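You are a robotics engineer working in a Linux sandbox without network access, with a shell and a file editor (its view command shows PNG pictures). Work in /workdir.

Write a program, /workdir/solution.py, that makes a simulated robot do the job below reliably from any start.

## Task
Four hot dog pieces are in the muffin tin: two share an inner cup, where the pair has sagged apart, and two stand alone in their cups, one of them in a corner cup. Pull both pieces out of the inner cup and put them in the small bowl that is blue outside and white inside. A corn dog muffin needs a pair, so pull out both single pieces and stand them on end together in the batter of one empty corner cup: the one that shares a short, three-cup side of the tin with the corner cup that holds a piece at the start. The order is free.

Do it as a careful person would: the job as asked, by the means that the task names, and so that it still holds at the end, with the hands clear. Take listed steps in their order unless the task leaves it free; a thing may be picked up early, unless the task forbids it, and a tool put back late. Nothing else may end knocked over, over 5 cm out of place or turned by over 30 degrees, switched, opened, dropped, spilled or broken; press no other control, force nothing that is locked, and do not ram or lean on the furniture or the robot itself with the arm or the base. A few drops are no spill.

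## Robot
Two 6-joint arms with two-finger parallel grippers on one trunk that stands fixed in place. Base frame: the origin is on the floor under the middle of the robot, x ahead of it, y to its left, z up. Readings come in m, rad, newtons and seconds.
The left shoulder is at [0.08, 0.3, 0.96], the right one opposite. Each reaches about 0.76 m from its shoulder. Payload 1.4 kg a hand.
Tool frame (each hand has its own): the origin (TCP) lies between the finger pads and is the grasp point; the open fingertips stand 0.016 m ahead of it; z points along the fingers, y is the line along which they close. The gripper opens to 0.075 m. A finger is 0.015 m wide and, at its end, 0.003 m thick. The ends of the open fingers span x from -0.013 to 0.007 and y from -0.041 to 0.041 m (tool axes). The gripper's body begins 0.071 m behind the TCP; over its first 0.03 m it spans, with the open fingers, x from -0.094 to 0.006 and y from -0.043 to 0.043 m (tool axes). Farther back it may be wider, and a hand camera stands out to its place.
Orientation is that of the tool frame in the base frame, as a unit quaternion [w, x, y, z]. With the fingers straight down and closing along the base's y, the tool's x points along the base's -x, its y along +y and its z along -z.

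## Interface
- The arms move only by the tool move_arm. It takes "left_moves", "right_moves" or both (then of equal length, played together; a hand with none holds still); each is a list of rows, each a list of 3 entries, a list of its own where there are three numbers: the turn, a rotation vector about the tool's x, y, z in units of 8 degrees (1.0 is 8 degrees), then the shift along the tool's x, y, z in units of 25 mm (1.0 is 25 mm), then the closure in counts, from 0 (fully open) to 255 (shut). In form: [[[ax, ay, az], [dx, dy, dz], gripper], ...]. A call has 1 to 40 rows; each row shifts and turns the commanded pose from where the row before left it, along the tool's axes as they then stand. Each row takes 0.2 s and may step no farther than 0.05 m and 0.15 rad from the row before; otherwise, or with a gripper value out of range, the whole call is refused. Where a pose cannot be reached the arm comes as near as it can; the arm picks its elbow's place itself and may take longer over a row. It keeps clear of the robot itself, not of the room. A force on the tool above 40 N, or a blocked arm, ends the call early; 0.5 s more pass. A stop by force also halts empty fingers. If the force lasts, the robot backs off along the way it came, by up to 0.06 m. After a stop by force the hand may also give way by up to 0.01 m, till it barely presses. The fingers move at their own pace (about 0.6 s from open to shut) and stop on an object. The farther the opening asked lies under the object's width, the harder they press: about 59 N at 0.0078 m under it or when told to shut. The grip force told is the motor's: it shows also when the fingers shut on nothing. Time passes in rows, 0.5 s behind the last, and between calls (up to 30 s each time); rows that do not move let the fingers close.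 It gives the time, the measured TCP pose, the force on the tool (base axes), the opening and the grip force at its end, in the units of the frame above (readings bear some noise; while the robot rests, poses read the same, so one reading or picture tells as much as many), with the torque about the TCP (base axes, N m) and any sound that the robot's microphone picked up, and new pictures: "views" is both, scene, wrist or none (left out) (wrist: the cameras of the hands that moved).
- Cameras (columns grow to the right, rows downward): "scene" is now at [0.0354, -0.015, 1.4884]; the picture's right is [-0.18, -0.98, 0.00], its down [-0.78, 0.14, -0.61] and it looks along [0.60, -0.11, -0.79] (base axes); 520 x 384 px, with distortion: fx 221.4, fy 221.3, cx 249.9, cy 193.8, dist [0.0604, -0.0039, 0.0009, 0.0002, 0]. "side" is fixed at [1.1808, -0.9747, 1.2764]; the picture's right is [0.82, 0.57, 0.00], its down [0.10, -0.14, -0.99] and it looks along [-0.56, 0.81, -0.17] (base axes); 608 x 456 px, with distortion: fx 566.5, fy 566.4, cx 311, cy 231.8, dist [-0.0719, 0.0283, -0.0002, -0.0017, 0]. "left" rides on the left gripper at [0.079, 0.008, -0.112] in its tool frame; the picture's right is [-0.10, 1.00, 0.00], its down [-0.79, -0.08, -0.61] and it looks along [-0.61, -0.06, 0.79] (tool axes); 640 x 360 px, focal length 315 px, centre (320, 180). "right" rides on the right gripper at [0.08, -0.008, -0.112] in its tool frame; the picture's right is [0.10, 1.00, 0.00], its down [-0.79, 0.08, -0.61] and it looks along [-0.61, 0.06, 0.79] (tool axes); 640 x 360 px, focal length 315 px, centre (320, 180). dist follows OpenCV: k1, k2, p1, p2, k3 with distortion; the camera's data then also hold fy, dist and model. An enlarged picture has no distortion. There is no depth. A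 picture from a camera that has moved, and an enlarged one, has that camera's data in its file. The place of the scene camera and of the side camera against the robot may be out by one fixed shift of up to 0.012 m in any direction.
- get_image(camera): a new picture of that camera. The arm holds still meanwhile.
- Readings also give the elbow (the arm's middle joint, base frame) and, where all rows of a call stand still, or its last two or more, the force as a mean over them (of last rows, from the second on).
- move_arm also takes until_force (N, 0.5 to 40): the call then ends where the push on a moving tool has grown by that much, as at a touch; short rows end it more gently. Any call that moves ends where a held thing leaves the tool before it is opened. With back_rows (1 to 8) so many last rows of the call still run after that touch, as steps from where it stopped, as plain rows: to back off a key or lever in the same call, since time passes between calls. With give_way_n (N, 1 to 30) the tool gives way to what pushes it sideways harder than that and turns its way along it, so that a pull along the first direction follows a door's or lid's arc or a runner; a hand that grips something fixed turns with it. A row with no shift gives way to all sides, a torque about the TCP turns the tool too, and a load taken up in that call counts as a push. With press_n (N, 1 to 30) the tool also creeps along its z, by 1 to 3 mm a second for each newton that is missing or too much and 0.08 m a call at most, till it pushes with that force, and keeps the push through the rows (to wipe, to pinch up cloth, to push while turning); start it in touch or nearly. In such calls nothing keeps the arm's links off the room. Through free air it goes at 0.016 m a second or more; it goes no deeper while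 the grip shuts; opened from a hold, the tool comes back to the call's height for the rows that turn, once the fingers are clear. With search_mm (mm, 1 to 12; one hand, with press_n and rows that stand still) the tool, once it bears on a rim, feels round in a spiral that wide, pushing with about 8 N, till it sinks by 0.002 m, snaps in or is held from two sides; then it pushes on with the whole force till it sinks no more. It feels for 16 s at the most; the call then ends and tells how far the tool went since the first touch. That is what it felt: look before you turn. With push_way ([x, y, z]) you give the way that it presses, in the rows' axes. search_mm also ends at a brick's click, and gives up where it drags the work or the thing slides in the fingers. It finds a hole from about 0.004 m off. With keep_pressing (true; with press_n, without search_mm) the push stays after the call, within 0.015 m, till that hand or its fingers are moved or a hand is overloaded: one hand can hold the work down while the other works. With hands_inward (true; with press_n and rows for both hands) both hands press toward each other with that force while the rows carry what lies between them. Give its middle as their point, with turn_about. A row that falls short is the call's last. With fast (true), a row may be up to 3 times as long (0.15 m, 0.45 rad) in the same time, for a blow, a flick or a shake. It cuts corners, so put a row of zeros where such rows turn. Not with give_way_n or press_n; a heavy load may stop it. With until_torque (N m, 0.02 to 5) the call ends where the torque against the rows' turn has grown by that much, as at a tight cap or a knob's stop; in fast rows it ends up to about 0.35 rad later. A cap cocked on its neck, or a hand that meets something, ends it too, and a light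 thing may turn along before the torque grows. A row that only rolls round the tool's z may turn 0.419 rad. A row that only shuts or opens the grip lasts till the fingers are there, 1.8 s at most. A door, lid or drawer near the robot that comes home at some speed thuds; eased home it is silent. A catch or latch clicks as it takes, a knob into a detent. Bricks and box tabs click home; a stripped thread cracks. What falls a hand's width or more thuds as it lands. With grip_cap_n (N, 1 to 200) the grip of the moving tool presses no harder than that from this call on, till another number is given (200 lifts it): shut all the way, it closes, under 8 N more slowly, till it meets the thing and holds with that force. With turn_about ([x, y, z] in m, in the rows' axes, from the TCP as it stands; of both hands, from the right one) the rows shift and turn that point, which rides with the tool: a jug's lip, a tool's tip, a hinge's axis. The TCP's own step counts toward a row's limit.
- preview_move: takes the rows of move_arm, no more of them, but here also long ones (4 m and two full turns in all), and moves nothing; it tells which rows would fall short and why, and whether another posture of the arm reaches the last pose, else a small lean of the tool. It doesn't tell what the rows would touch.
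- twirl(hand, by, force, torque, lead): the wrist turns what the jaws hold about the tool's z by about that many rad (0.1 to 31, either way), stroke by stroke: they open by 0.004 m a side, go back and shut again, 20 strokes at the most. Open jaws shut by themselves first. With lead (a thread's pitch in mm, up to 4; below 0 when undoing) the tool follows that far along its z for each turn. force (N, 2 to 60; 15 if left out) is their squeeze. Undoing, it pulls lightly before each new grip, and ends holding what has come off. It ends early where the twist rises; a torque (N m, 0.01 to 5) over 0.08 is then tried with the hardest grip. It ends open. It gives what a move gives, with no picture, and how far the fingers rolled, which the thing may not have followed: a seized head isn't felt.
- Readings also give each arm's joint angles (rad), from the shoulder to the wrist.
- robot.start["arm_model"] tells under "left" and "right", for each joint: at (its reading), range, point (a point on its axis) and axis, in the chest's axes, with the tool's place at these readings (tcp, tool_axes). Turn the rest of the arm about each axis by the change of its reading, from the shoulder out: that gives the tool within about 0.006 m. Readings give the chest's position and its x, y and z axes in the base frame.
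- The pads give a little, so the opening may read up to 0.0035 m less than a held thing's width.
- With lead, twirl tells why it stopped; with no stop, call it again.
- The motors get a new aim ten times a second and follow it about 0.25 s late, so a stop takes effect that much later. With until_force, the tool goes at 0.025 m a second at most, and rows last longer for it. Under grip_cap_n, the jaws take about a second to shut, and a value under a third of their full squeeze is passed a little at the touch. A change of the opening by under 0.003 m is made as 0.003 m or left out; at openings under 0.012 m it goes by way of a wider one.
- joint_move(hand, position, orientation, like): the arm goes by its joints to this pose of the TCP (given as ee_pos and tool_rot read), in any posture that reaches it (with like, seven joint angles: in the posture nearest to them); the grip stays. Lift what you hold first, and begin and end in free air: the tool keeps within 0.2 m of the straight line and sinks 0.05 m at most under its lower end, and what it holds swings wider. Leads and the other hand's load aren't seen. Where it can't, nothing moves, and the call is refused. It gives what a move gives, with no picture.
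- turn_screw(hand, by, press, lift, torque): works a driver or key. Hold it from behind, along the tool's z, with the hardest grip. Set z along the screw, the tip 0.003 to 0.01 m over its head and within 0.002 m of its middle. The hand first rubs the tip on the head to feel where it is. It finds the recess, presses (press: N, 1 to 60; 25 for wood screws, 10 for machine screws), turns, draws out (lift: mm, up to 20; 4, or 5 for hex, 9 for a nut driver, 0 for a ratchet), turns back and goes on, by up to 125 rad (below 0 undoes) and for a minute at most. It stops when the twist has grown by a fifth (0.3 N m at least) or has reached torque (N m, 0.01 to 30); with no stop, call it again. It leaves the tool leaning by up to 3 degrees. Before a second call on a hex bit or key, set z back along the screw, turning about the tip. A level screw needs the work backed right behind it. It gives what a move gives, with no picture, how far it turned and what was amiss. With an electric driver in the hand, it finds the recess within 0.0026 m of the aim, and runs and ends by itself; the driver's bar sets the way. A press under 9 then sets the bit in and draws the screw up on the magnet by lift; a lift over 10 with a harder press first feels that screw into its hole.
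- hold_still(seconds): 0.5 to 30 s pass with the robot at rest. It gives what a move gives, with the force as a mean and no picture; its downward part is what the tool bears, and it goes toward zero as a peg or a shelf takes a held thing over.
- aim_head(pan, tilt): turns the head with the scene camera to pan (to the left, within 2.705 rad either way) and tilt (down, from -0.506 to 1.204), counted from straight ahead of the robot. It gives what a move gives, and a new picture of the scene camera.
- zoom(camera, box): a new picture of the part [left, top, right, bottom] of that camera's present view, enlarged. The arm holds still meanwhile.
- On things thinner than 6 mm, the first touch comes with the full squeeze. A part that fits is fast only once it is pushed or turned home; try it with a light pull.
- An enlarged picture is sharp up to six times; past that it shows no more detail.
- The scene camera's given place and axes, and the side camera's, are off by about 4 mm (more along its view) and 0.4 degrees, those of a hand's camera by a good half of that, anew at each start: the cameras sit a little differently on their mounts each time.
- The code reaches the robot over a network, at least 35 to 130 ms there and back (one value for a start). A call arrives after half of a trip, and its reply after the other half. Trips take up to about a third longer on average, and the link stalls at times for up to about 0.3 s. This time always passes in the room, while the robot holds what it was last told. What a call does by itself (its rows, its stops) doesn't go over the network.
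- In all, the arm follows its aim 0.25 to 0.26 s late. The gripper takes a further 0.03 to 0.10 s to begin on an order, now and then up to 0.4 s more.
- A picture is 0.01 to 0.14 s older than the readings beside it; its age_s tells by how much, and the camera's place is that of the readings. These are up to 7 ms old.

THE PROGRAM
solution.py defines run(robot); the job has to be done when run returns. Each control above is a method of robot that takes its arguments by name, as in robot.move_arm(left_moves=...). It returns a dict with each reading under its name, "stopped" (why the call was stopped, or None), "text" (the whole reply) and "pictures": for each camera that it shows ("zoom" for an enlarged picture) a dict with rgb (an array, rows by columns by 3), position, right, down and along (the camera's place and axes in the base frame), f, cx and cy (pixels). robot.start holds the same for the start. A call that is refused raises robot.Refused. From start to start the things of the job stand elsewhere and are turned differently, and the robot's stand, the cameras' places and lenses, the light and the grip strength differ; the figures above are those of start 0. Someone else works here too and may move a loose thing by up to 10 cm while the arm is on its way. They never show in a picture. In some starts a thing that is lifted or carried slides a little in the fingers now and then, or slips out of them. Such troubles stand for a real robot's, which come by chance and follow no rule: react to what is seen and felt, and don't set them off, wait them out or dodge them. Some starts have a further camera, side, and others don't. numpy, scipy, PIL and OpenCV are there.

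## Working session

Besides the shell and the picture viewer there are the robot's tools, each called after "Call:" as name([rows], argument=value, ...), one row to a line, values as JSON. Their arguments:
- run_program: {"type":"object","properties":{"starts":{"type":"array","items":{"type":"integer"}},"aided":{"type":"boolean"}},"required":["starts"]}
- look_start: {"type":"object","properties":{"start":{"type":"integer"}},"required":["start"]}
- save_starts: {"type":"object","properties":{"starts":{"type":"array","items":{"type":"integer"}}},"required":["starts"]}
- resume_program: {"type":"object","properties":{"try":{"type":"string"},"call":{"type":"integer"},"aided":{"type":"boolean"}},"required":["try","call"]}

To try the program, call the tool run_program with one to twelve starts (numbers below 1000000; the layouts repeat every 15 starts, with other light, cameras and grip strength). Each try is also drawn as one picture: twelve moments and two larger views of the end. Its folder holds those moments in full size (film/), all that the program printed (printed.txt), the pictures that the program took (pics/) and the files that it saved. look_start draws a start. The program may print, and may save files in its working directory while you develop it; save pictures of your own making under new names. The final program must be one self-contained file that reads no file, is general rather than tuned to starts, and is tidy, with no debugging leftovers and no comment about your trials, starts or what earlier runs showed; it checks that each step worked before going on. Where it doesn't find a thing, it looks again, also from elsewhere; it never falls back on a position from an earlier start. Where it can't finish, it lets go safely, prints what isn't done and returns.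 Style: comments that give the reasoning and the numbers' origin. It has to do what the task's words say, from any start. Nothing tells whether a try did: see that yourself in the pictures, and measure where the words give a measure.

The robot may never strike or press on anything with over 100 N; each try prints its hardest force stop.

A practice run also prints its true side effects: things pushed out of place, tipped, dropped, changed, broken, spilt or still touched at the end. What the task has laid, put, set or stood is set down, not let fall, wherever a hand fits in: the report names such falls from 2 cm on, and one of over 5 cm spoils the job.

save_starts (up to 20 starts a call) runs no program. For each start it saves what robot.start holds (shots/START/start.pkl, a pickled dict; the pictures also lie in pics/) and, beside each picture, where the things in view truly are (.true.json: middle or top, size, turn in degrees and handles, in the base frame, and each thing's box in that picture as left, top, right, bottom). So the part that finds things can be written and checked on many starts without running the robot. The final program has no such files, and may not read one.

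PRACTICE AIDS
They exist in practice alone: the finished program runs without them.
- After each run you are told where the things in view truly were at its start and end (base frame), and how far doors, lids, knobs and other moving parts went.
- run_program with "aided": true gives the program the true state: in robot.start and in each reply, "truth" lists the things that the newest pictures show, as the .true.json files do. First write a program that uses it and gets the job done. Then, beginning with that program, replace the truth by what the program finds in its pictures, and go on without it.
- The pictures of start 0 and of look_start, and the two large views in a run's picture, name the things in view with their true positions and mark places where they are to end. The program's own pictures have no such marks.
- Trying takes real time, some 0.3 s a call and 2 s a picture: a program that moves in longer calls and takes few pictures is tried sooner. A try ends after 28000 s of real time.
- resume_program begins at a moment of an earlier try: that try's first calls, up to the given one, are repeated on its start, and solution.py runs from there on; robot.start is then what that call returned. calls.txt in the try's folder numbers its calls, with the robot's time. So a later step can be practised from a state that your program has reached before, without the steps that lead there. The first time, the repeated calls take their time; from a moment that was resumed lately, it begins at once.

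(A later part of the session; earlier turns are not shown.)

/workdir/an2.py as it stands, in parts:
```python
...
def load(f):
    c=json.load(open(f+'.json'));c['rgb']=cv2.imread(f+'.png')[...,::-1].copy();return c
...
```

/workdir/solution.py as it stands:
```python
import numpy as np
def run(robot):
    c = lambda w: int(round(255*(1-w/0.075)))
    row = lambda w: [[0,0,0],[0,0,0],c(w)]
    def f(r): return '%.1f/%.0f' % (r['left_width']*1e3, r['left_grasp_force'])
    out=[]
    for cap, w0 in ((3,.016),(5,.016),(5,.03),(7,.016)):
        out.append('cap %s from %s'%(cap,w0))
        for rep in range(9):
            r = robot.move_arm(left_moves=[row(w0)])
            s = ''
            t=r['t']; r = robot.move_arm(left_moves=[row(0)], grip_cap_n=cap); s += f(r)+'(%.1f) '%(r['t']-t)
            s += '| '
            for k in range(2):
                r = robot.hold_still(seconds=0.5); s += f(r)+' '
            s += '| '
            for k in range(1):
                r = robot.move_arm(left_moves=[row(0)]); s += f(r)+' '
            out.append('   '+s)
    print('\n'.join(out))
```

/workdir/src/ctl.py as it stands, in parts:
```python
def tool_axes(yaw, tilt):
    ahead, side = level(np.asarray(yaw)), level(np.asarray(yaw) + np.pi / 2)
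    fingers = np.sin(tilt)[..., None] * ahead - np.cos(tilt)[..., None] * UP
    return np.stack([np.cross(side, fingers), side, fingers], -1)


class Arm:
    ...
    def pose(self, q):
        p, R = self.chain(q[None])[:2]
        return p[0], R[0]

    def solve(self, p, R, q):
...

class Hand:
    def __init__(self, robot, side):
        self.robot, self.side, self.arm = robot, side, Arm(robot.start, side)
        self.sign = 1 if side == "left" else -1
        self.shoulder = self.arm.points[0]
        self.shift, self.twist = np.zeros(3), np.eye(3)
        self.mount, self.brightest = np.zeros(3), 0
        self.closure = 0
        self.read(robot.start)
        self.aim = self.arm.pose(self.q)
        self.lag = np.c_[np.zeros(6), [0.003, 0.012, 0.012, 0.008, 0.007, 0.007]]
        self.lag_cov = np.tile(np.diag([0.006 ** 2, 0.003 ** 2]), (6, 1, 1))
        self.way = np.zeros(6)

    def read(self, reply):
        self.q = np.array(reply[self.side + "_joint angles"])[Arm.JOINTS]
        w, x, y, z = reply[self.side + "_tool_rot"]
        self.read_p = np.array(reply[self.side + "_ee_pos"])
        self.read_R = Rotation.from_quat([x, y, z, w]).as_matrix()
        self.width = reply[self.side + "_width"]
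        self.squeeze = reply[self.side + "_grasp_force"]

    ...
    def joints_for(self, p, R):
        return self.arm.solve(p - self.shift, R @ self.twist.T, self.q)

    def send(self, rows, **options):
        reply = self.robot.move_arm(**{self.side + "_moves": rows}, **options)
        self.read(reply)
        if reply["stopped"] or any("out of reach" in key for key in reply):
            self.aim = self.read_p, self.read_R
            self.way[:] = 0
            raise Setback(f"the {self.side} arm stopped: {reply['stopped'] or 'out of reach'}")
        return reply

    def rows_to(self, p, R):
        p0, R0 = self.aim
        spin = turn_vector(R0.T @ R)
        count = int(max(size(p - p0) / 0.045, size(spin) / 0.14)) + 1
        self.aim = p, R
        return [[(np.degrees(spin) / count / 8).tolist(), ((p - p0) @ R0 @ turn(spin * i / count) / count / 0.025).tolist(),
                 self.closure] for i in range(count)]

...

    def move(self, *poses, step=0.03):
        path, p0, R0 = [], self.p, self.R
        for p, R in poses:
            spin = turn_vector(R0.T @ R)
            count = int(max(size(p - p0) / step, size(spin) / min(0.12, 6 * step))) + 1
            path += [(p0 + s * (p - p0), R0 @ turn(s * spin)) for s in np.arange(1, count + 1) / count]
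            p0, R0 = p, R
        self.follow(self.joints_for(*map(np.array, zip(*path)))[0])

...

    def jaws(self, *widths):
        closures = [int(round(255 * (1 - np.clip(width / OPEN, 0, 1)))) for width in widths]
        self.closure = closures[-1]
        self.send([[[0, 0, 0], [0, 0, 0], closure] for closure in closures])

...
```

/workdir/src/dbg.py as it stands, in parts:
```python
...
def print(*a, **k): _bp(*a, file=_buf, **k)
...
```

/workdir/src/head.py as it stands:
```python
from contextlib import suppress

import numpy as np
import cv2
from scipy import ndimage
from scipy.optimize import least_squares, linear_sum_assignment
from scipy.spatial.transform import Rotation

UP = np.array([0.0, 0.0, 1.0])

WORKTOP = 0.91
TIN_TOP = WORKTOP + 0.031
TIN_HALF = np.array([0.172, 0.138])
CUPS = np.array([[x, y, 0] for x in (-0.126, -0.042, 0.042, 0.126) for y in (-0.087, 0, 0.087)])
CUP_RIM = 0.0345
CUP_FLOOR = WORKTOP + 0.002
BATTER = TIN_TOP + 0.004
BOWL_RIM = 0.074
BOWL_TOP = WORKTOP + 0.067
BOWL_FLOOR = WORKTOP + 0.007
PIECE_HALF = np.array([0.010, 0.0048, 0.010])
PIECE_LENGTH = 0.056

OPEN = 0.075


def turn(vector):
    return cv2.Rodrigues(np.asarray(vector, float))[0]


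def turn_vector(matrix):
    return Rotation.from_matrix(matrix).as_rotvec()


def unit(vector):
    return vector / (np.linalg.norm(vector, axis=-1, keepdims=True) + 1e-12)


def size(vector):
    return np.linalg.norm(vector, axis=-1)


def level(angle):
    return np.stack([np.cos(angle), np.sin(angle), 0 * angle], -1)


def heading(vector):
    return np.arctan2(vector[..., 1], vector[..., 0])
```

```bash
cd /workdir && grep -h "at#" runs/011_start*/log.txt | sed -E 's/.*err \[([^]]*)\].*q4 ([0-9.]+).*/\2 \1/' | awk '{n++; z=$4; if (z<0) z=-z; if (z>2.5) {b++; print}} END {print n, b}' | sort | tr '\n' ';'; echo
cat src/head.py src/see.py src/ctl.py > solution.py; cat >> solution.py <<'EOF'

import pickle
LOG=[]
_f=Hand.follow
def follow(self, path):
    q0=self.q.copy(); lag=self.lag.copy()
    _f(self, path)
    LOG.append(dict(side=self.side,q0=q0,path=np.array(path),q=self.q.copy(),lag=lag,way=self.way.copy(),aim=self.aim,tag=TAG[0],p=self.p.copy()))
Hand.follow=follow
TAG=['']
def run(robot):
    rng=np.random.default_rng(0)
    for side in ('left','right'):
        hand=Hand(robot,side)
        hand.move((hand.p-[.02,0,0],hand.R),(np.r_[hand.p[0]-.02,hand.p[1],1.08],hand.R))
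        for k in range(7):
            yaw=-hand.sign*rng.uniform(0,.5); tilt=rng.uniform(.75,.95)
            R=tool_axes(np.array(yaw+hand.sign*rng.uniform(-.2,.3)),np.array(tilt))
            for d in np.arange(.66,.4,-.005):
                p=np.r_[(hand.shoulder+d*level(np.array(yaw)))[:2],1.04]
                q,miss=hand.joints_for(p[None],R[None])
                if miss[0]<.001 and q[0,2]>rng.uniform(.8,1.1): break
            TAG[0]='hover'; hand.move((p+[-.05,0,.065],R))
            TAG[0]='40'; hand.move((p+.04*UP,R))
            TAG[0]='12'; hand.move((p+.012*UP,R),step=.008)
            TAG[0]='0'; hand.move((p,R),step=.004)
            s='%s %s'%(side,((hand.p-p)*1e3).round(1))
            for i in range(4):
                if size(hand.p-p)<.0015: break
                TAG[0]='s'; hand.move((p,R)); s+=' %s'%((hand.p-p)*1e3).round(1)
            print(s)
            TAG[0]='up'; hand.move((p+.07*UP,R))
        TAG[0]='park'; hand.move((np.r_[(hand.shoulder+.28*level(np.array(hand.sign*.4)))[:2],1.08],tool_axes(np.array(hand.sign*.4),np.array(.66))))
    pickle.dump((LOG,robot.start['arm_model'],robot.start['chest position']),open('lag.pkl','wb'))
EOF
```

```text
0.60  1.2  0.8 -2.6;0.69 1.4 0.9 3.5;0.74 1.7 2.7 8.4;0.77 -0.2  0.1 -3.6;0.79  0.   0.  -3.6;0.82 3.2 1.1 5.2;0.83 -0.1  1.   3.4;0.85 -0.9  0.9  3.4;0.89  2.2 -0.4  3.5;0.90 -0.9 -0.1 -5.7;0.94 -4.2  2.3 -8.3;0.95  1.9 -3.   7.5;0.96 -0.  -0.8 -5.5;0.96 -0.5 -0.  -7.5;0.97  0.2 -2.3  2.6;0.97  2.7 -2.5  4.3;99 16;
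```

Call:
run_program(starts=[2,4], aided=true)

```text
start 2: the program ran to its end; ended at 130 s after 105 calls; force stops 0; side effects: none; picture: runs/014_start2/film.png
truly, at the start (base frame, m): hot dog piece middle [0.684, 0.142, 0.943], turned 8.0 degrees; cereal bowl middle [0.624, -0.147, 0.944], turned -143.0 degrees; hot dog piece middle [0.674, 0.106, 0.942], turned 174.0 degrees; hot dog piece middle [0.603, 0.232, 0.941], turned 0.0 degrees; near row first muffin cup top [0.594, 0.046, 0.912], turned 0.0 degrees; hot dog piece middle [0.687, 0.234, 0.945], turned -14.0 degrees; muffin tin middle [0.72, 0.133, 0.925], turned 0.0 degrees
truly, at the end (base frame, m): hot dog piece middle [0.684, 0.142, 0.943], turned 8.0 degrees; cereal bowl middle [0.624, -0.147, 0.944], turned -143.0 degrees; hot dog piece middle [0.674, 0.106, 0.942], turned 174.0 degrees; hot dog piece middle [0.603, 0.232, 0.941], turned 0.0 degrees; near row first muffin cup top [0.594, 0.046, 0.912], turned 0.0 degrees; hot dog piece middle [0.687, 0.234, 0.945], turned -14.0 degrees
left [ 0.5 -0.4 -2. ] [ 0.2 -0.4 -0.9]
left [ 0.2  1.1 -2. ] [ 0.1  1.1 -2.2] [ 0.1  1.1 -2.1] [ 0.2  1.1 -2. ] [ 0.2  1.1 -1.9]
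left [ 0.5 -2.1 -0.2] [ 1.4  1.6 -0.2] [-1.9  0.  -1.1] [-0.8 -0.2  0.5]
left [-0.4 -0.6  0.1]
left [-0.9  0.  -6.4] [-0.8 -0.2 -4.4] [ 2.2 -0.1  7.2] [-1.2 -0.3 -8.6] [ 1.3 -0.3  5.7]
left [-3.   0.8 -5.7] [-1.8 -1.4 -6.1] [-0.4  0.9 -2. ] [ 0.9 -1.   3.2] [-4.2  0.7 -6.3]
left [ 0.2  0.3 -5. ] [-0.4 -1.  -5.9] [-0.1 -0.5 -5.4] [-0.1 -0.5 -5.4] [-0.2 -0.5 -5.4]
right [ 2.  -1.3 -5.9] [-0.6  0.9 -5.3] [ 0.7 -0.   2.6] [-1.1 -0.4 -2.1] [1.5 2.4 2.5]
right [-1.  -0.9 -1.1] [-0.8 -1.5 -0.5] [ 1.7 -0.5  2.3] [ 0.8 -0.8  1.9] [-0.8 -1.6 -3.1]
right [ 0.3 -0.  -0.1]
right [0.4 0.  0.6]
right [ 0.7 -1.3 -1.1] [ 0.6 -0.7  4.9] [ 0.9 -0.8 -3.3] [-0.9 -0.2 -0.1]
right [-1.   0.4 -0.6]
right [-0.5 -1.1 -0.5]

start 4: the program ran to its end; ended at 131 s after 105 calls; force stops 0; side effects: none; picture: runs/014_start4/film.png
truly, at the start (base frame, m): hot dog piece middle [0.583, 0.059, 0.943], turned 8.0 degrees; cereal bowl middle [0.556, -0.256, 0.944], turned 30.0 degrees; hot dog piece middle [0.573, 0.023, 0.942], turned 174.0 degrees; hot dog piece middle [0.502, 0.149, 0.941], turned 0.0 degrees; near row first muffin cup top [0.493, -0.037, 0.912], turned 0.0 degrees; hot dog piece middle [0.586, 0.151, 0.945], turned -14.0 degrees; muffin tin middle [0.619, 0.05, 0.925], turned 0.0 degrees
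truly, at the end (base frame, m): hot dog piece middle [0.583, 0.059, 0.943], turned 8.0 degrees; cereal bowl middle [0.556, -0.256, 0.944], turned 30.0 degrees; hot dog piece middle [0.573, 0.023, 0.942], turned 174.0 degrees; hot dog piece middle [0.502, 0.149, 0.941], turned 0.0 degrees; near row first muffin cup top [0.493, -0.037, 0.912], turned 0.0 degrees; hot dog piece middle [0.586, 0.151, 0.945], turned -14.0 degrees
truly, parts that move: dial turns from 0 (shut) to 355 (open) degrees: 0 at the start, 0 to 0 on the way, 0 at the end
left [-0.4  1.9  0.6] [0.9 0.2 1.3] [-0.1  0.7 -0.4]
left [-1.2  0.7 -3.2] [-1.   2.  -2.7] [ 0.   0.6 -1.7] [ 0.6 -1.1  8.4] [ 1.   0.5 -6.5]
left [0.4 0.2 0.1]
left [ 0.7 -1.7 -0.8] [ 0.3 -1.3 -1.1] [ 0.  -1.4 -0.7] [ 0.  -1.4 -0.6] [ 0.  -1.3 -0.7]
left [ 0.1 -0.1 -2.9] [-0.4 -0.6 -2.1] [-0.5 -0.3 -2.3] [-0.5 -0.3 -2.3] [-0.5 -0.3 -2.3]
left [-0.8 -1.  -0.5]
left [ 0.7 -0.2  0.5]
right [ 0.7  0.5 -3. ] [-0.4  1.  -1.6] [-0.5  1.4  0.7] [-0.3 -0.8 -0.2]
right [ 1.5 -0.4 -1.2] [-1.1 -1.3 -2.6] [-0.4  0.7  0.5]
right [-0.2  1.  -0.9]
right [2.5 0.8 0.4] [2.1 1.  1.2] [2.1 1.  1. ] [2.1 1.  1. ] [2.1 1.  1. ]
right [ 1.4 -2.1  1.2] [-0. -1. -2.] [-0.6 -2.1  5.7] [ 0.6 -0.3 -3.6] [-1.3 -1.4 -0.9]
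right [-1.1 -0.2  0.1]
right [ 1.  -0.3 -1.5] [-0.1 -1.1 -2.5] [ 0.2 -1.4  2.7] [-0.4  0.3  3. ] [-0.1 -1.   3. ]
```

```bash
cd /workdir && cat > e6.py <<'EOF'
import pickle, numpy as np, sys
np.set_printoptions(suppress=True, precision=1, linewidth=220, floatmode='fixed')
src=open('src/head.py').read()+open('src/ctl.py').read()
exec(src)
LOG,model,chest=pickle.load(open(sys.argv[1],'rb'))
arms={s:Arm({'arm_model':model,'chest position':chest},s) for s in ('left','right')}
for e in LOG[int(sys.argv[2]):int(sys.argv[3])]:
    a=arms[e['side']]
    lead=a.solve(e['aim'][0][None],e['aim'][1][None],e['q'])[0][0]
    t=e['path'][-1]
    k=[1,2,3]
    print('%-5s %-5s'%(e['side'],e['tag']),'want',((t-e['q0'])*1e3)[k],'way',e['way'][k].astype(int),'lead-t',((lead-t)*1e3)[k],'moved',((e['q']-e['q0'])*1e3)[k],'lead-q',((lead-e['q'])*1e3)[k],'err',((e['q']-t)*1e3)[k])
EOF
python3 e6.py runs/014_start2/lag.pkl 0 62
```

```text
left        want [-283.5 -416.4  445.9] way [-1 -1  1] lead-t [-18.4  -3.4   0.0] moved [-283.0 -440.0  466.0] lead-q [-18.9  20.1 -20.1] err [  0.5 -23.6  20.1]
left  hover want [ 284.8 -287.2 -527.7] way [ 1 -1 -1] lead-t [ 11.7  -3.5 -13.3] moved [ 280.0 -278.0 -541.0] lead-q [ 16.5 -12.7  -0.1] err [ -4.8   9.2 -13.3]
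left  40    want [ 249.2 -302.4   65.3] way [ 1 -1  1] lead-t [15.6 -8.7  1.3] moved [ 239.0 -265.0   37.0] lead-q [ 25.8 -46.1  29.6] err [-10.2  37.4 -28.3]
left  12    want [ -76.1  230.5 -153.2] way [-1  1 -1] lead-t [-8.9  9.4 -2.8] moved [ -75.0  241.0 -150.0] lead-q [-9.9 -1.1 -6.0] err [ 1.1 10.5  3.2]
left  0     want [-21.2  71.7 -65.3] way [-1  1 -1] lead-t [-9.6  1.3 -4.8] moved [-11.0  57.0 -54.0] lead-q [-19.7  16.0 -16.1] err [ 10.2 -14.7  11.3]
left  s     want [-10.1  14.7 -11.3] way [-1  1 -1] lead-t [-14.8   6.7  -9.9] moved [ -7.0  14.0 -13.0] lead-q [-18.0   7.4  -8.2] err [ 3.1 -0.7 -1.7]
left  up    want [ 108.7 -456.0  285.7] way [-1 -1 -1] lead-t [-22.7   0.0 -17.4] moved [  86.0 -464.0  266.0] lead-q [-0.0  8.0  2.3] err [-22.7  -8.0 -19.7]
left  hover want [-122.7  211.0   73.7] way [-1  1  1] lead-t [-16.6   9.6   4.1] moved [-138.0  220.0   70.0] lead-q [-1.3  0.6  7.7] err [-15.3   9.0  -3.7]
left  40    want [ 207.5 -212.0  -18.3] way [ 1 -1 -1] lead-t [ 15.8   0.0 -14.7] moved [ 204.0 -190.0  -51.0] lead-q [ 19.2 -22.0  18.0] err [ -3.5  22.0 -32.7]
left  12    want [-58.4 196.4 -96.6] way [-1  1 -1] lead-t [-10.6   1.2  -2.6] moved [-59.0 194.0 -93.0] lead-q [-10.0   3.6  -6.2] err [-0.6 -2.4  3.6]
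left  0     want [-30.5 106.2 -76.2] way [-1  1 -1] lead-t [-10.3   2.6  -4.5] moved [-25.0 101.0 -69.0] lead-q [-15.8   7.8 -11.7] err [ 5.5 -5.2  7.2]
left  s     want [-5.6  5.3 -7.3] way [-1  1 -1] lead-t [-13.1   5.2  -8.0] moved [0.0 2.0 0.0] lead-q [-18.6   8.5 -15.3] err [ 5.6 -3.3  7.3]
left  s     want [-5.6  3.3 -7.3] way [-1  1 -1] lead-t [-13.1   5.2  -8.0] moved [0.0 0.0 0.0] lead-q [-18.6   8.5 -15.3] err [ 5.6 -3.3  7.3]
left  s     want [-5.6  3.3 -7.3] way [-1  1 -1] lead-t [-13.1   5.2  -8.0] moved [0.0 0.0 0.0] lead-q [-18.6   8.5 -15.3] err [ 5.6 -3.3  7.3]
left  s     want [-5.6  3.3 -7.3] way [-1  1 -1] lead-t [-13.0   5.2  -8.0] moved [ 0.0 -2.0  0.0] lead-q [-18.6  10.5 -15.3] err [ 5.6 -5.3  7.3]
left  up    want [  40.3 -317.0  163.9] way [-1 -1 -1] lead-t [-19.7   0.0 -16.7] moved [  35.0 -306.0  146.0] lead-q [-14.4 -11.0   1.2] err [ -5.3  11.0 -17.9]
left  hover want [-237.3  431.0 -206.8] way [-1  1 -1] lead-t [-13.1   2.2  -8.1] moved [-237.0  431.0 -213.0] lead-q [-13.4   2.1  -1.8] err [ 0.3  0.0 -6.2]
left  40    want [ 256.9 -315.4   63.5] way [ 1 -1  1] lead-t [ 21.0 -19.2   8.0] moved [ 244.0 -267.0   26.0] lead-q [ 34.0 -67.7  45.6] err [-12.9  48.4 -37.5]
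left  12    want [ -64.3  203.1 -136.6] way [-1  1 -1] lead-t [-10.5  -0.8  -2.4] moved [ -66.0  210.0 -141.0] lead-q [-8.8 -7.8  2.0] err [-1.7  6.9 -4.4]
left  0     want [-16.1  71.5 -56.2] way [-1  1 -1] lead-t [-9.4 -4.9  0.2] moved [ -9.0  57.0 -47.0] lead-q [-16.5   9.6  -9.0] err [  7.1 -14.5   9.2]
left  s     want [-7.2 14.6 -9.4] way [-1  1 -1] lead-t [-13.0   0.2  -4.5] moved [ -3.0  13.0 -14.0] lead-q [-17.2   1.8   0.2] err [ 4.2 -1.6 -4.6]
left  s     want [-4.2  1.8  4.5] way [-1  1  1] lead-t [-15.1   1.0  14.6] moved [-4.0  0.0 16.0] lead-q [-15.3   2.8   3.1] err [ 0.2 -1.8 11.5]
left  s     want [ -0.1   1.5 -11.3] way [-1  1 -1] lead-t [-15.2   1.0  -5.1] moved [ -2.0   3.0 -11.0] lead-q [-13.3  -0.5  -5.3] err [-1.9  1.5  0.3]
left  up    want [ 114.0 -458.0  290.1] way [-1 -1  1] lead-t [-26.8   0.0  -7.0] moved [  91.0 -464.0  299.0] lead-q [ -3.7   6.0 -15.9] err [-23.0  -6.0   8.9]
left  hover want [-227.0  392.7  -68.0] way [-1  1  1] lead-t [-15.2   2.0   3.1] moved [-225.0  384.0  -65.0] lead-q [-17.2  10.8   0.0] err [ 2.0 -8.7  3.0]
left  40    want [ 246.1 -297.4   55.6] way [ 1 -1  1] lead-t [ 22.7 -16.7   2.8] moved [ 246.0 -271.0   25.0] lead-q [ 22.8 -43.1  33.4] err [ -0.1  26.4 -30.6]
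left  12    want [ -88.0  246.4 -154.0] way [-1  1 -1] lead-t [-16.1   3.5  -4.4] moved [ -86.0  234.0 -145.0] lead-q [-18.1  15.9 -13.4] err [  2.0 -12.4   9.0]
left  0     want [-21.7  94.4 -71.3] way [-1  1 -1] lead-t [-17.2   9.2  -9.8] moved [-22.0  94.0 -72.0] lead-q [-17.0   9.6  -9.1] err [-0.3 -0.4 -0.7]
left  up    want [ 102.5 -435.0  270.9] way [-1 -1 -1] lead-t [-26.5   0.0 -21.9] moved [  94.0 -439.0  265.0] lead-q [-18.0   4.0 -16.0] err [-8.5 -4.0 -5.9]
left  hover want [-208.6  400.9 -182.9] way [-1  1 -1] lead-t [-17.1  10.6  -9.5] moved [-218.0  394.0 -186.0] lead-q [-7.7 17.5 -6.3] err [-9.4 -6.9 -3.1]
left  40    want [ 297.4 -377.4  100.3] way [ 1 -1  1] lead-t [ 25.1 -12.6   5.5] moved [ 284.0 -328.0   59.0] lead-q [ 38.5 -62.0  46.7] err [-13.4  49.4 -41.3]
left  12    want [ -84.9  245.9 -155.6] way [-1  1 -1] lead-t [-9.5 11.0 -4.7] moved [ -83.0  251.0 -162.0] lead-q [-11.4   5.8   1.7] err [ 1.9  5.1 -6.4]
left  0     want [-22.2  78.4 -56.9] way [-1  1 -1] lead-t [-10.6   8.3  -1.3] moved [-14.0  79.0 -51.0] lead-q [-18.7   7.7  -7.3] err [8.2 0.6 5.9]
left  s     want [-8.1 -0.6 -5.9] way [-1  1 -1] lead-t [-14.6   7.8  -4.2] moved [-4.0  2.0 -3.0] lead-q [-18.8   5.2  -7.1] err [4.1 2.6 2.9]
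left  s     want [-4.2 -2.6 -2.9] way [-1 -1 -1] lead-t [-16.9 -22.0  -6.0] moved [ -7.0 -16.0  -7.0] lead-q [-14.0  -8.6  -1.8] err [ -2.8 -13.4  -4.1]
left  s     want [ 2.8 13.4  4.1] way [1 1 1] lead-t [28.2 11.4 13.2] moved [14.0 16.0 14.0] lead-q [17.1  8.8  3.3] err [11.2  2.6  9.9]
left  s     want [-11.1  -2.6  -9.9] way [-1 -1 -1] lead-t [-18.2 -17.3  -6.6] moved [ -9.0 -21.0  -6.0] lead-q [-20.4   1.1 -10.5] err [  2.1 -18.4   3.9]
left  up    want [  80.3 -373.0  233.9] way [-1 -1 -1] lead-t [-25.0   0.0 -16.3] moved [  96.0 -428.0  253.0] lead-q [-40.7  55.0 -35.4] err [ 15.7 -55.0  19.1]
left  hover want [-308.4  417.6  128.1] way [-1  1  1] lead-t [-19.4  16.6   5.9] moved [-309.0  395.0  143.0] lead-q [-18.8  39.2  -9.0] err [ -0.6 -22.6  14.9]
left  40    want [ 271.9 -323.0   58.9] way [ 1 -1  1] lead-t [21.2 -2.9 -0.2] moved [ 281.0 -334.0   48.0] lead-q [12.1  8.1 10.7] err [  9.1 -11.0 -10.9]
left  12    want [-116.5  321.3 -191.9] way [-1  1 -1] lead-t [-21.9  25.9  -8.3] moved [-134.0  323.0 -196.0] lead-q [-4.4 24.1 -4.2] err [-17.5   1.7  -4.1]
left  0     want [ -5.4  86.0 -60.6] way [-1  1 -1] lead-t [-16.5  25.1  -6.0] moved [-14.0 115.0 -70.0] lead-q [-8.0 -3.9  3.4] err [-8.6 29.0 -9.4]
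left  s     want [  8.4 -28.7   9.1] way [ 1 -1  1] lead-t [22.2 -1.9  9.7] moved [ 14.0 -21.0  13.0] lead-q [16.6 -9.6  5.8] err [5.6 7.7 3.9]
left  s     want [-5.6 -7.7 -3.9] way [-1 -1 -1] lead-t [-13.9  -6.4  -2.4] moved [-3.0 -7.0 -2.0] lead-q [-16.5  -7.1  -4.3] err [2.6 0.7 1.9]
left  s     want [-2.5 -0.9 -1.7] way [-1 -1 -1] lead-t [-15.2  -7.1  -2.2] moved [  0.0 -12.0   2.0] lead-q [-17.7   4.0  -5.9] err [  2.5 -11.1   3.7]
left  s     want [-2.5 11.0 -3.6] way [-1  1 -1] lead-t [-15.4  21.3  -2.5] moved [-11.0  42.0  -7.0] lead-q [-6.8 -9.7  0.9] err [-8.5 31.0 -3.4]
left  up    want [ 100.1 -446.0  251.4] way [-1 -1 -1] lead-t [-13.4   0.0  -3.6] moved [  91.0 -410.0  233.0] lead-q [ -4.3 -36.0  14.8] err [ -9.1  36.0 -18.4]
left  hover want [-211.9  307.1   -4.3] way [-1  1  1] lead-t [-11.0  11.7   8.5] moved [-222.0  323.0  -15.0] lead-q [-0.9 -4.2 19.2] err [-10.1  15.9 -10.7]
left  40    want [ 248.7 -303.2   51.5] way [ 1 -1  1] lead-t [ 25.0 -13.4   8.4] moved [ 238.0 -255.0   14.0] lead-q [ 35.7 -61.6  45.8] err [-10.7  48.2 -37.5]
left  12    want [ -87.5  243.3 -155.8] way [-1  1 -1] lead-t [-3.0  2.6  2.8] moved [ -79.0  236.0 -150.0] lead-q [-11.4   9.9  -2.9] err [ 8.5 -7.3  5.8]
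left  0     want [-30.4  93.0 -69.5] way [-1  1 -1] lead-t [-7.6  6.7 -0.4] moved [-17.0  83.0 -60.0] lead-q [-21.0  16.7  -9.9] err [ 13.4 -10.0   9.5]
left  s     want [-13.4  10.0  -9.5] way [-1  1 -1] lead-t [-12.6  11.7  -5.2] moved [0.0 4.0 0.0] lead-q [-26.0  17.7 -14.7] err [13.4 -6.0  9.5]
left  s     want [-13.4   6.0  -9.6] way [-1  1 -1] lead-t [-12.6  14.7  -5.2] moved [ 0.0  0.0 -1.0] lead-q [-26.0  20.7 -13.8] err [13.4 -6.0  8.6]
left  s     want [-13.4   6.0  -8.6] way [-1  1 -1] lead-t [-12.6  14.7  -5.2] moved [0.0 0.0 0.0] lead-q [-26.0  20.7 -13.8] err [13.4 -6.0  8.6]
left  s     want [-13.4   6.0  -8.6] way [-1  1 -1] lead-t [-12.6  14.7  -5.2] moved [0.0 0.0 0.0] lead-q [-26.0  20.7 -13.8] err [13.4 -6.0  8.6]
left  up    want [  86.6 -427.0  253.6] way [-1 -1 -1] lead-t [-18.0   0.0 -12.2] moved [ 101.0 -435.0  256.0] lead-q [-32.4   8.0 -14.6] err [14.4 -8.0  2.4]
left  park  want [-1071.3  1304.9   -67.9] way [-1  1  1] lead-t [-12.8  17.4   8.7] moved [-1077.0  1320.0   -75.0] lead-q [-7.1  2.3 15.8] err [-5.7 15.1 -7.1]
right park  want [-293.1 -409.4  438.9] way [-1 -1  1] lead-t [-18.5  -3.5   0.0] moved [-303.0 -410.0  442.0] lead-q [-8.7 -2.9 -3.1] err [-9.9 -0.6  3.1]
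right hover want [ 301.7 -227.7 -719.2] way [ 1 -1 -1] lead-t [ 17.2 -11.5  -9.5] moved [ 310.0 -235.0 -718.0] lead-q [  8.9  -4.3 -10.8] err [ 8.3 -7.3  1.2]
right 40    want [ 209.5 -235.3   16.0] way [ 1 -1  1] lead-t [10.4 -7.1  5.0] moved [ 205.0 -226.0   20.0] lead-q [ 14.8 -16.5   1.0] err [-4.5  9.3  4.0]
right 12    want [ -50.3  198.5 -157.0] way [-1  1 -1] lead-t [ -4.0  11.4 -11.5] moved [ -35.0  192.0 -150.0] lead-q [-19.3  17.9 -18.4] err [15.3 -6.5  7.0]
right 0     want [-28.3  76.0 -63.5] way [-1  1 -1] lead-t [-10.6  16.8 -15.8] moved [-16.0  77.0 -69.0] lead-q [-22.9  15.8 -10.3] err [12.3  1.0 -5.5]
```

```bash
cd /workdir && python3 - <<'EOF'
s=open('src/ctl.py').read()
s=s.replace('''        self.lag = np.c_[np.zeros(6), [0.003, 0.012, 0.012, 0.008, 0.007, 0.007]]
        self.lag_cov = np.tile(np.diag([0.006 ** 2, 0.003 ** 2]), (6, 1, 1))
        self.way = np.zeros(6)
''','''        self.lag, self.way = np.zeros(6), np.zeros(6)
''')
s=s.replace('''            self.way[:] = 0
''','''            self.lag, self.way = np.zeros(6), np.zeros(6)
''')
a=s.index('    def follow('); b=s.index('    def move(')
s=s[:a]+'''    def follow(self, path):
        rows, anchor = [], self.q
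        for q in path:
            moving = np.abs(q - anchor) > 0.002
            way, anchor = np.where(moving, np.sign(q - anchor), self.way), np.where(moving, q, anchor)
            self.lag, self.way = self.lag + (way - self.way) * PLAY, way
            lead = np.clip(q + self.lag, self.arm.low - 0.025, self.arm.high + 0.025)
            rows += self.rows_to(*self.arm.pose(lead))
        for i in range(0, len(rows), 40):
            self.send(rows[i:i + 40])
        self.lag = lead - self.q

'''+s[b:]
s=s.replace('''class Hand:
''','''PLAY = 0.75 * np.array([0.003, 0.014, 0.012, 0.008, 0.007, 0.007])


class Hand:
''')
open('src/ctl.py','w').write(s)
EOF
cat > my/lagtest.py <<'EOF'

import pickle
LOG=[]
_f=Hand.follow
def follow(self, path):
    q0=self.q.copy(); lag=self.lag.copy()
    _f(self, path)
    LOG.append(dict(side=self.side,q0=q0,path=np.array(path),q=self.q.copy(),lag=lag,way=self.way.copy(),aim=self.aim,tag=TAG[0],p=self.p.copy()))
Hand.follow=follow
TAG=['']
def run(robot):
    rng=np.random.default_rng(0)
    for side in ('left','right'):
        hand=Hand(robot,side)
        hand.move((hand.p-[.02,0,0],hand.R),(np.r_[hand.p[0]-.02,hand.p[1],1.08],hand.R))
        for k in range(8):
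            yaw=-hand.sign*rng.uniform(0,.5); tilt=rng.uniform(.75,.95)
            R=tool_axes(np.array(yaw+hand.sign*rng.uniform(-.2,.3)),np.array(tilt))
            want=rng.uniform(.7,1.1) if k<6 else 1.6
            for d in np.arange(.66,.4,-.005):
                p=np.r_[(hand.shoulder+d*level(np.array(yaw)))[:2],1.01]
                q,miss=hand.joints_for(p[None],R[None])
                if miss[0]<.001 and q[0,2]>want: break
            TAG[0]='hover'; hand.move((p+[-.05,0,.065],R))
            s=side[0]
            for h,step in ((40,.03),(20,.008),(7,.005),(0,.004)):
                TAG[0]=str(h); hand.move((p+h*.001*UP,R),step=step); s+=' %s'%((hand.p-p)*1e3-h*UP).round().astype(int)
            s+=' |'
            for i in range(3):
                if size(hand.p-p)<.0018: break
                TAG[0]='s'; hand.move((p,R)); s+=' %s'%((hand.p-p)*1e3).round(1)
            print(s)
            TAG[0]='up'; hand.move((p+.07*UP,R))
        TAG[0]='park'; hand.move((np.r_[(hand.shoulder+.28*level(np.array(hand.sign*.4)))[:2],1.08],tool_axes(np.array(hand.sign*.4),np.array(.66))))
    pickle.dump((LOG,robot.start['arm_model'],robot.start['chest position']),open('lag.pkl','wb'))
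EOF
cat src/head.py src/see.py src/ctl.py my/lagtest.py > solution.py
```

```text
(no output)
```

Call:
run_program(starts=[2,4], aided=true)

```text
start 2: the program ran to its end; ended at 146 s after 119 calls; force stops 0; side effects: none; picture: runs/015_start2/film.png
truly, at the start (base frame, m): hot dog piece middle [0.684, 0.142, 0.943], turned 8.0 degrees; cereal bowl middle [0.624, -0.147, 0.944], turned -143.0 degrees; hot dog piece middle [0.674, 0.106, 0.942], turned 174.0 degrees; hot dog piece middle [0.603, 0.232, 0.941], turned 0.0 degrees; near row first muffin cup top [0.594, 0.046, 0.912], turned 0.0 degrees; hot dog piece middle [0.687, 0.234, 0.945], turned -14.0 degrees; muffin tin middle [0.72, 0.133, 0.925], turned 0.0 degrees
truly, at the end (base frame, m): hot dog piece middle [0.684, 0.142, 0.943], turned 8.0 degrees; cereal bowl middle [0.624, -0.147, 0.944], turned -143.0 degrees; hot dog piece middle [0.674, 0.106, 0.942], turned 174.0 degrees; hot dog piece middle [0.603, 0.232, 0.941], turned 0.0 degrees; near row first muffin cup top [0.594, 0.046, 0.912], turned 0.0 degrees; hot dog piece middle [0.687, 0.234, 0.945], turned -14.0 degrees
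l [ 1 -2 -2] [-4  0 -2] [ 0  0 -1] [-2  0 -9] | [ 2.1 -1.9  7.4] [-1.5  2.2 -3.7] [ 0.9 -2.   3.5]
l [-1 -1 -2] [ 0  1 -4] [-2  0  0] [1 1 0] |
l [2 1 0] [ -5   3 -20] [1 0 8] [ 0 -1  7] | [-1.3 -1.5 -7.2] [-0.1  0.1  1.1]
l [ 1 -4 -9] [-2  0  6] [ 0  1 -2] [1 0 3] | [-1.3  0.8 -0.1]
l [-1 -4  6] [  0  -1 -10] [ 0 -1  2] [-1 -1  0] |
l [ 0 -2 -2] [-2  0 -1] [-1 -1  0] [ 0  0 -1] |
l [-2 -2 -4] [-1 -1 -1] [0 1 0] [-1 -1 -1] |
l [-2  0 -2] [ 0 -2  1] [ 0  0 -2] [0 0 2] |
r [ 1  1 -2] [-1  1 -2] [ 0 -1  0] [ 0  0 -2] | [ 0.2 -1.1  3.9] [-0.2 -0.5  2.2] [-1.1  0.4 -2.5]
r [-1  1  9] [ 1 -2 -3] [ 0  0 -1] [-2 -1  1] | [-0.1 -1.3  4.9] [-0.   0.2 -1.6]
r [-2  2  6] [ 1 -1 -7] [-2  0  0] [ 0 -2 -1] | [-0.6  0.3  3.7] [0.6 0.9 0.1]
r [ 0 -1  2] [ 0 -1 -5] [-1 -1 -1] [0 1 2] | [-0.  -1.2 -2.9] [-1.   0.5  0.2]
r [0 2 0] [-1  0 -6] [ 0 -2  1] [0 2 2] | [ 0.4 -2.4  0.8] [-2.   0.6 -1.3] [ 1.1 -0.1 -0.4]
r [-3 -1 -2] [-1  0 -3] [ 1  0 -3] [ 1 -1 -1] |
r [ 1 -2 -1] [-3  1 -2] [ 0 -1  1] [ 0  0 -1] |
r [-1  1  0] [1 0 0] [-1  0 -2] [ 1 -1  3] | [-0.8  1.  -1.2]

start 4: the program ran to its end; ended at 142 s after 112 calls; force stops 0; side effects: none; picture: runs/015_start4/film.png
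truly, at the start (base frame, m): hot dog piece middle [0.583, 0.059, 0.943], turned 8.0 degrees; cereal bowl middle [0.556, -0.256, 0.944], turned 30.0 degrees; hot dog piece middle [0.573, 0.023, 0.942], turned 174.0 degrees; hot dog piece middle [0.502, 0.149, 0.941], turned 0.0 degrees; near row first muffin cup top [0.493, -0.037, 0.912], turned 0.0 degrees; hot dog piece middle [0.586, 0.151, 0.945], turned -14.0 degrees; muffin tin middle [0.619, 0.05, 0.925], turned 0.0 degrees
truly, at the end (base frame, m): hot dog piece middle [0.583, 0.059, 0.943], turned 8.0 degrees; cereal bowl middle [0.556, -0.256, 0.944], turned 30.0 degrees; hot dog piece middle [0.573, 0.023, 0.942], turned 174.0 degrees; hot dog piece middle [0.502, 0.149, 0.941], turned 0.0 degrees; near row first muffin cup top [0.493, -0.037, 0.912], turned 0.0 degrees; hot dog piece middle [0.586, 0.151, 0.945], turned -14.0 degrees
truly, parts that move: dial turns from 0 (shut) to 355 (open) degrees: 0 at the start, 0 to 0 on the way, 0 at the end
l [ 2 -4  1] [-5  2 -7] [1 0 5] [-1 -1 -8] | [ 1.   0.6 11.6] [-1.6 -0.6 -5.1] [ 0.9 -0.4 -1. ]
l [-1 -1  1] [ 1 -2 -1] [ 0 -1 -2] [-1 -1  1] |
l [ 1 -3 -4] [ -5   4 -10] [ 1 -1 -9] [1 0 4] | [0.2 0.7 1. ]
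l [ 3  1 12] [ -3   3 -11] [-1 -1 -3] [ 1 -1 -1] |
l [ 1 -4 11] [-3  2 -3] [-2  1 -7] [2 3 0] | [-0.3 -0.2 -1.8] [ 0.3 -0.9  7.4] [-0.4  0.2 -2.8]
l [ 2 -2 -6] [ 0  0 -8] [0 0 2] [-1  0  0] |
l [-1  0  0] [ 0  1 -2] [ 0 -1  3] [ 1 -1  0] |
l [1 0 0] [-1  1 -2] [0 0 1] [ 0 -1  1] |
r [-2  1  0] [-1  0 -8] [-1  1  2] [0 1 0] |
r [-2  2  2] [2 0 2] [ 1 -1 -7] [ 1 -1  1] |
r [-3  0  2] [ 2  1 -8] [ 1 -1  6] [ 1  1 -1] |
r [-2  2  7] [-1 -3 -4] [-1  0 -1] [0 0 1] |
r [1 0 3] [ 0 -1 -6] [-1  0 -1] [ 2 -2  6] | [-1.   0.7 -1.6] [-0.9 -0.8 -0.8]
r [ 3  2 -9] [-3 -4  0] [-1 -1  3] [ 2  0 -2] | [-2.3  1.  -2.8] [ 3.8  0.9 10.5] [-4.5  0.1 -4.9]
r [ 2  2 -1] [-1 -1  0] [ 0 -1  2] [0 1 0] |
r [-2  1  0] [-1  2  0] [1 1 1] [ 0 -1 -1] |
```

```bash
cd /workdir && cat > e6.py <<'EOF'
import pickle, numpy as np, sys
np.set_printoptions(suppress=True, precision=0, linewidth=220, floatmode='fixed')
src=open('src/head.py').read()+open('src/ctl.py').read()
exec(src)
LOG,model,chest=pickle.load(open(sys.argv[1],'rb'))
arms={s:Arm({'arm_model':model,'chest position':chest},s) for s in ('left','right')}
f=lambda v:' '.join('%4.0f'%x for x in v)
prev=None
for e in LOG[int(sys.argv[2]):int(sys.argv[3])]:
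    a=arms[e['side']]
    lead=a.solve(e['aim'][0][None],e['aim'][1][None],e['q'])[0][0]
    t=e['path'][-1]
    k=[1,2,3]
    p,R=a.pose(e['q'])
    if prev is not None and e['tag'] not in ('up','hover','park'):
      print('%-3s'%(e['tag']),'q4 %.2f'%e['q'][2],'dlead',f(((lead-prev)*1e3)[k]),'|moved',f(((e['q']-e['q0'])*1e3)[k]),'|lead-q',f(((lead-e['q'])*1e3)),'|aim-p',f((e['aim'][0]-p)*1e3),'rot',f(turn_vector(e['aim'][1]@R.T)*1e3))
    prev=lead
EOF
python3 e6.py runs/015_start2/lag.pkl 0 55
```

```text
40  q4 0.53 dlead  233 -285   28 |moved  237 -290   19 |lead-q   -3   19  -27   22   -8   -5 |aim-p    0    1   -4 rot    3   16   -6
20  q4 0.49 dlead   31    0   37 |moved   44  -35   59 |lead-q   -4    6    8   -0   -5   -1 |aim-p    0    2   -6 rot    2   17   -0
7   q4 0.66 dlead  -72  167 -128 |moved  -58  166 -125 |lead-q   -3   -8    9   -3    1    2 |aim-p   -0    2    1 rot   -1   -1    5
0   q4 0.74 dlead  -23   69  -50 |moved  -17   84  -49 |lead-q   -4  -14   -6   -4  -11   -6 |aim-p    1    0   11 rot  -11  -23   -8
s   q4 0.71 dlead   -6  -33   -1 |moved   -9  -28   -9 |lead-q   -3  -11  -11    4   -4    2 |aim-p    0    1   10 rot   -9  -16    1
s   q4 0.73 dlead   24   30   20 |moved    3   17   16 |lead-q   -2   10    2    8    0   -2 |aim-p   -1    1   -8 rot    7   19    0
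s   q4 0.72 dlead    0  -22  -20 |moved    2  -14  -11 |lead-q   -0    9   -6   -1   -1    6 |aim-p    1   -1   -3 rot   -4    4    4
40  q4 0.79 dlead  242 -289   40 |moved  219 -258   19 |lead-q   -5    9  -10    6   -6   -6 |aim-p    2    2   -2 rot    3    4   -4
20  q4 0.91 dlead  -51  141 -107 |moved  -23  122  -92 |lead-q   -5  -19    9  -10   -3   -3 |aim-p    0    3    9 rot   -7  -17    0
7   q4 0.98 dlead  -19   74  -64 |moved  -19   70  -54 |lead-q   -4  -19   13  -19   -2    7 |aim-p    1    1    9 rot  -17  -21    6
0   q4 1.03 dlead   -5   39  -41 |moved   -7   52  -56 |lead-q   -4  -16    1   -4   -1    3 |aim-p    1    2   10 rot  -12  -17    5
40  q4 0.51 dlead  251 -281   -6 |moved  227 -252  -21 |lead-q   -3    8    4    7   -5   -2 |aim-p   -0    1   -7 rot    5   18   -2
20  q4 0.58 dlead   15   44   15 |moved   20   65   14 |lead-q    2    3  -17    8    0    5 |aim-p    0   -1    4 rot   -6   -6    1
7   q4 0.65 dlead  -68   94 -114 |moved  -51   78  -98 |lead-q    4  -14   -2   -8   -3   -2 |aim-p   -0   -3   11 rot   -7  -22   -8
0   q4 0.71 dlead  -11   71  -44 |moved  -14   56  -42 |lead-q    3  -11   13  -10    4    6 |aim-p   -1   -1    3 rot   -5   -8    4
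s   q4 0.75 dlead   24   16   -3 |moved    3   37  -14 |lead-q    1   10   -8    1   -1    7 |aim-p    1   -1   -3 rot   -5    3    3
s   q4 0.73 dlead    0  -40   23 |moved   -3  -19    9 |lead-q   -1   13  -29   16    2    2 |aim-p    1    0    1 rot   -1   -0    3
40  q4 0.54 dlead  238 -267   -5 |moved  216 -212  -22 |lead-q   -5   10  -38   13   -2   -4 |aim-p    3    2    7 rot   -5  -14    1
20  q4 0.62 dlead  -60  128  -60 |moved  -38   87  -41 |lead-q   -5  -12    3   -6   -1    4 |aim-p    1    2    6 rot  -10  -12    7
7   q4 0.77 dlead  -36  141 -102 |moved  -33  143  -99 |lead-q   -5  -16    2   -8   -2   -4 |aim-p    2    2    9 rot   -9  -20    1
0   q4 0.81 dlead  -17   50  -41 |moved  -14   37  -37 |lead-q   -5  -18   14  -12   -5    2 |aim-p    0    2    6 rot  -12  -13    3
s   q4 0.83 dlead   -3   13   -4 |moved  -12   29  -12 |lead-q   -4   -9   -2   -5   -0   -4 |aim-p    2    2    6 rot   -4  -14    2
40  q4 0.57 dlead  284 -399  100 |moved  233 -337   48 |lead-q   -1   49  -72   51   -5   -3 |aim-p    1   -0   -9 rot   11   26   -5
20  q4 0.69 dlead  -59  183 -112 |moved   -2  123  -62 |lead-q   -1   -8  -12    1   -5   -2 |aim-p    1   -0    9 rot  -10  -17   -4
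7   q4 0.81 dlead  -61  139 -110 |moved  -53  117  -96 |lead-q   -1  -17   10  -14   -3   -1 |aim-p    0    0    8 rot   -9  -18   -2
0   q4 0.89 dlead  -18   67  -50 |moved  -20   73  -55 |lead-q   -3  -14    3   -8   -2   -0 |aim-p    1    1    8 rot   -9  -17    2
40  q4 0.69 dlead  253 -293   42 |moved  232 -286   36 |lead-q   -2   10  -21   18   -4    4 |aim-p   -0    0   -0 rot   -5    7    2
20  q4 0.84 dlead  -70  178 -125 |moved  -40  143  -90 |lead-q   -4  -20   14  -17    3   -6 |aim-p    0    3    8 rot    5  -22    2
7   q4 0.96 dlead  -29  103  -89 |moved  -39  120 -102 |lead-q   -3   -9   -3   -4    0   -1 |aim-p    1    2    7 rot    0  -16    2
0   q4 0.99 dlead   24   24  -21 |moved    0   32  -29 |lead-q   -5   14  -11    4    4    4 |aim-p    2    3   -4 rot   -0    7   10
40  q4 1.45 dlead  172  -78 -123 |moved  150  -47 -119 |lead-q   -5   10  -13   -3   -5   -3 |aim-p    4    0    0 rot   -3   -4   -0
20  q4 1.53 dlead  -27   93  -73 |moved   -5   78  -71 |lead-q   -7  -11    2   -5   -6    5 |aim-p    1    2    5 rot  -13  -12    6
7   q4 1.58 dlead   -1   49  -54 |moved   -2   49  -56 |lead-q   -4  -11    2   -3   -5    4 |aim-p   -0    1    4 rot  -10   -9    3
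0   q4 1.61 dlead    1   27  -25 |moved   -2   32  -28 |lead-q   -1   -8   -3   -0   -3    2 |aim-p    0   -0    4 rot   -7   -9   -0
40  q4 1.47 dlead  162  -80  -95 |moved  131  -41 -108 |lead-q   -3   17  -24    0   -6   -3 |aim-p    5   -2    2 rot   -4   -5   -4
20  q4 1.52 dlead    7   81  -67 |moved   14   50  -58 |lead-q   -5    9    7   -8   -5   -3 |aim-p    2    1   -6 rot    3    7   -1
7   q4 1.59 dlead  -28   63  -60 |moved   -6   70  -65 |lead-q   -0  -12   -0   -3    1   -1 |aim-p    0    0    6 rot   -6  -14    1
0   q4 1.61 dlead    1   19  -22 |moved    0   16  -19 |lead-q    4  -11    3   -7    8    0 |aim-p   -0   -1    5 rot   -3  -15    2
```

```bash
cd /workdir && python3 - <<'EOF'
s=open('src/ctl.py').read()
s=s.replace('''        self.lag, self.way = np.zeros(6), np.zeros(6)
''','''        self.trim, self.way = np.zeros(6), np.zeros(6)
''')
a=s.index('    def follow('); b=s.index('    def jaws(')
s=s[:a]+'''    def path(self, poses, step):
        path, p0, R0 = [], self.p, self.R
        for p, R in poses:
            spin = turn_vector(R0.T @ R)
            count = int(max(size(p - p0) / step, size(spin) / min(0.12, 6 * step))) + 1
            path += [(p0 + s * (p - p0), R0 @ turn(s * spin)) for s in np.arange(1, count + 1) / count]
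            p0, R0 = p, R
        return self.joints_for(*map(np.array, zip(*path)))[0]

    def follow(self, path, ways=0):
        rows, anchor = [], self.q
        for q in path:
            moving = np.abs(q - anchor) > 0.002
            self.way = np.where(ways, ways, np.where(moving, np.sign(q - anchor), self.way))
            anchor = np.where(moving, q, anchor)
            lead = q + self.way * PLAY + self.trim
            rows += self.rows_to(*self.arm.pose(np.clip(lead, self.arm.low - 0.025, self.arm.high + 0.025)))
        for i in range(0, len(rows), 40):
            self.send(rows[i:i + 40])

    def move(self, *poses, step=0.03):
        self.trim = np.zeros(6)
        self.follow(self.path(poses, step))

    def creep(self, p, R, ways):
        path = self.path([(p, R)], 0.005)
        self.follow(path, ways)
        self.trim += 0.6 * np.clip(path[-1] - self.q, -0.015, 0.015)

    def lower(self, p, R):
        above, there = self.joints_for(np.array([p + 0.012 * UP, p]), np.array([R, R]))[0]
        ways = np.sign(there - above) * (np.abs(there - above) > 0.005)
        for _ in range(3):
            self.move((p + 0.03 * UP, R), step=0.015)
            for height in (0.018, 0.009, 0.003, 0.001, 0, 0):
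                if self.p[2] - p[2] > max(height, 0.0012):
                    self.creep(p + height * UP, R, ways)
            if self.p[2] - p[2] > -0.0025:
                break

'''+s[b:]
s=s.replace('PLAY = 0.75 * np.array([0.003, 0.014, 0.012, 0.008, 0.007, 0.007])','PLAY = np.array([0.003, 0.014, 0.008, 0.007, 0.004, 0.004])')
open('src/ctl.py','w').write(s)
t=open('my/lagtest.py').read()
t=t.replace('def follow(self, path):\n    q0=self.q.copy(); lag=self.lag.copy()\n    _f(self, path)','def follow(self, path, ways=0):\n    q0=self.q.copy(); lag=self.trim.copy()\n    _f(self, path, ways)\n    OUT.append(((self.p-self.arm.pose(path[-1])[0])*1e3).round().astype(int))')
t=t.replace("TAG=['']","TAG=['']; OUT=[]")
a=t.index("            s=side[0]"); b=t.index("            TAG[0]='up'")
t=t[:a]+'''            OUT.clear(); TAG[0]='low'; hand.lower(p,R)
            print(side[0],'%.1f'%hand.q[2],*[o[2] for o in OUT],((hand.p-p)*1e3).round(1),np.degrees(turn_vector(hand.R@R.T)).round(1))
'''+t[b:]
open('my/lagtest.py','w').write(t)
EOF
cat src/head.py src/see.py src/ctl.py my/lagtest.py > solution.py
```

```text
(no output)
```

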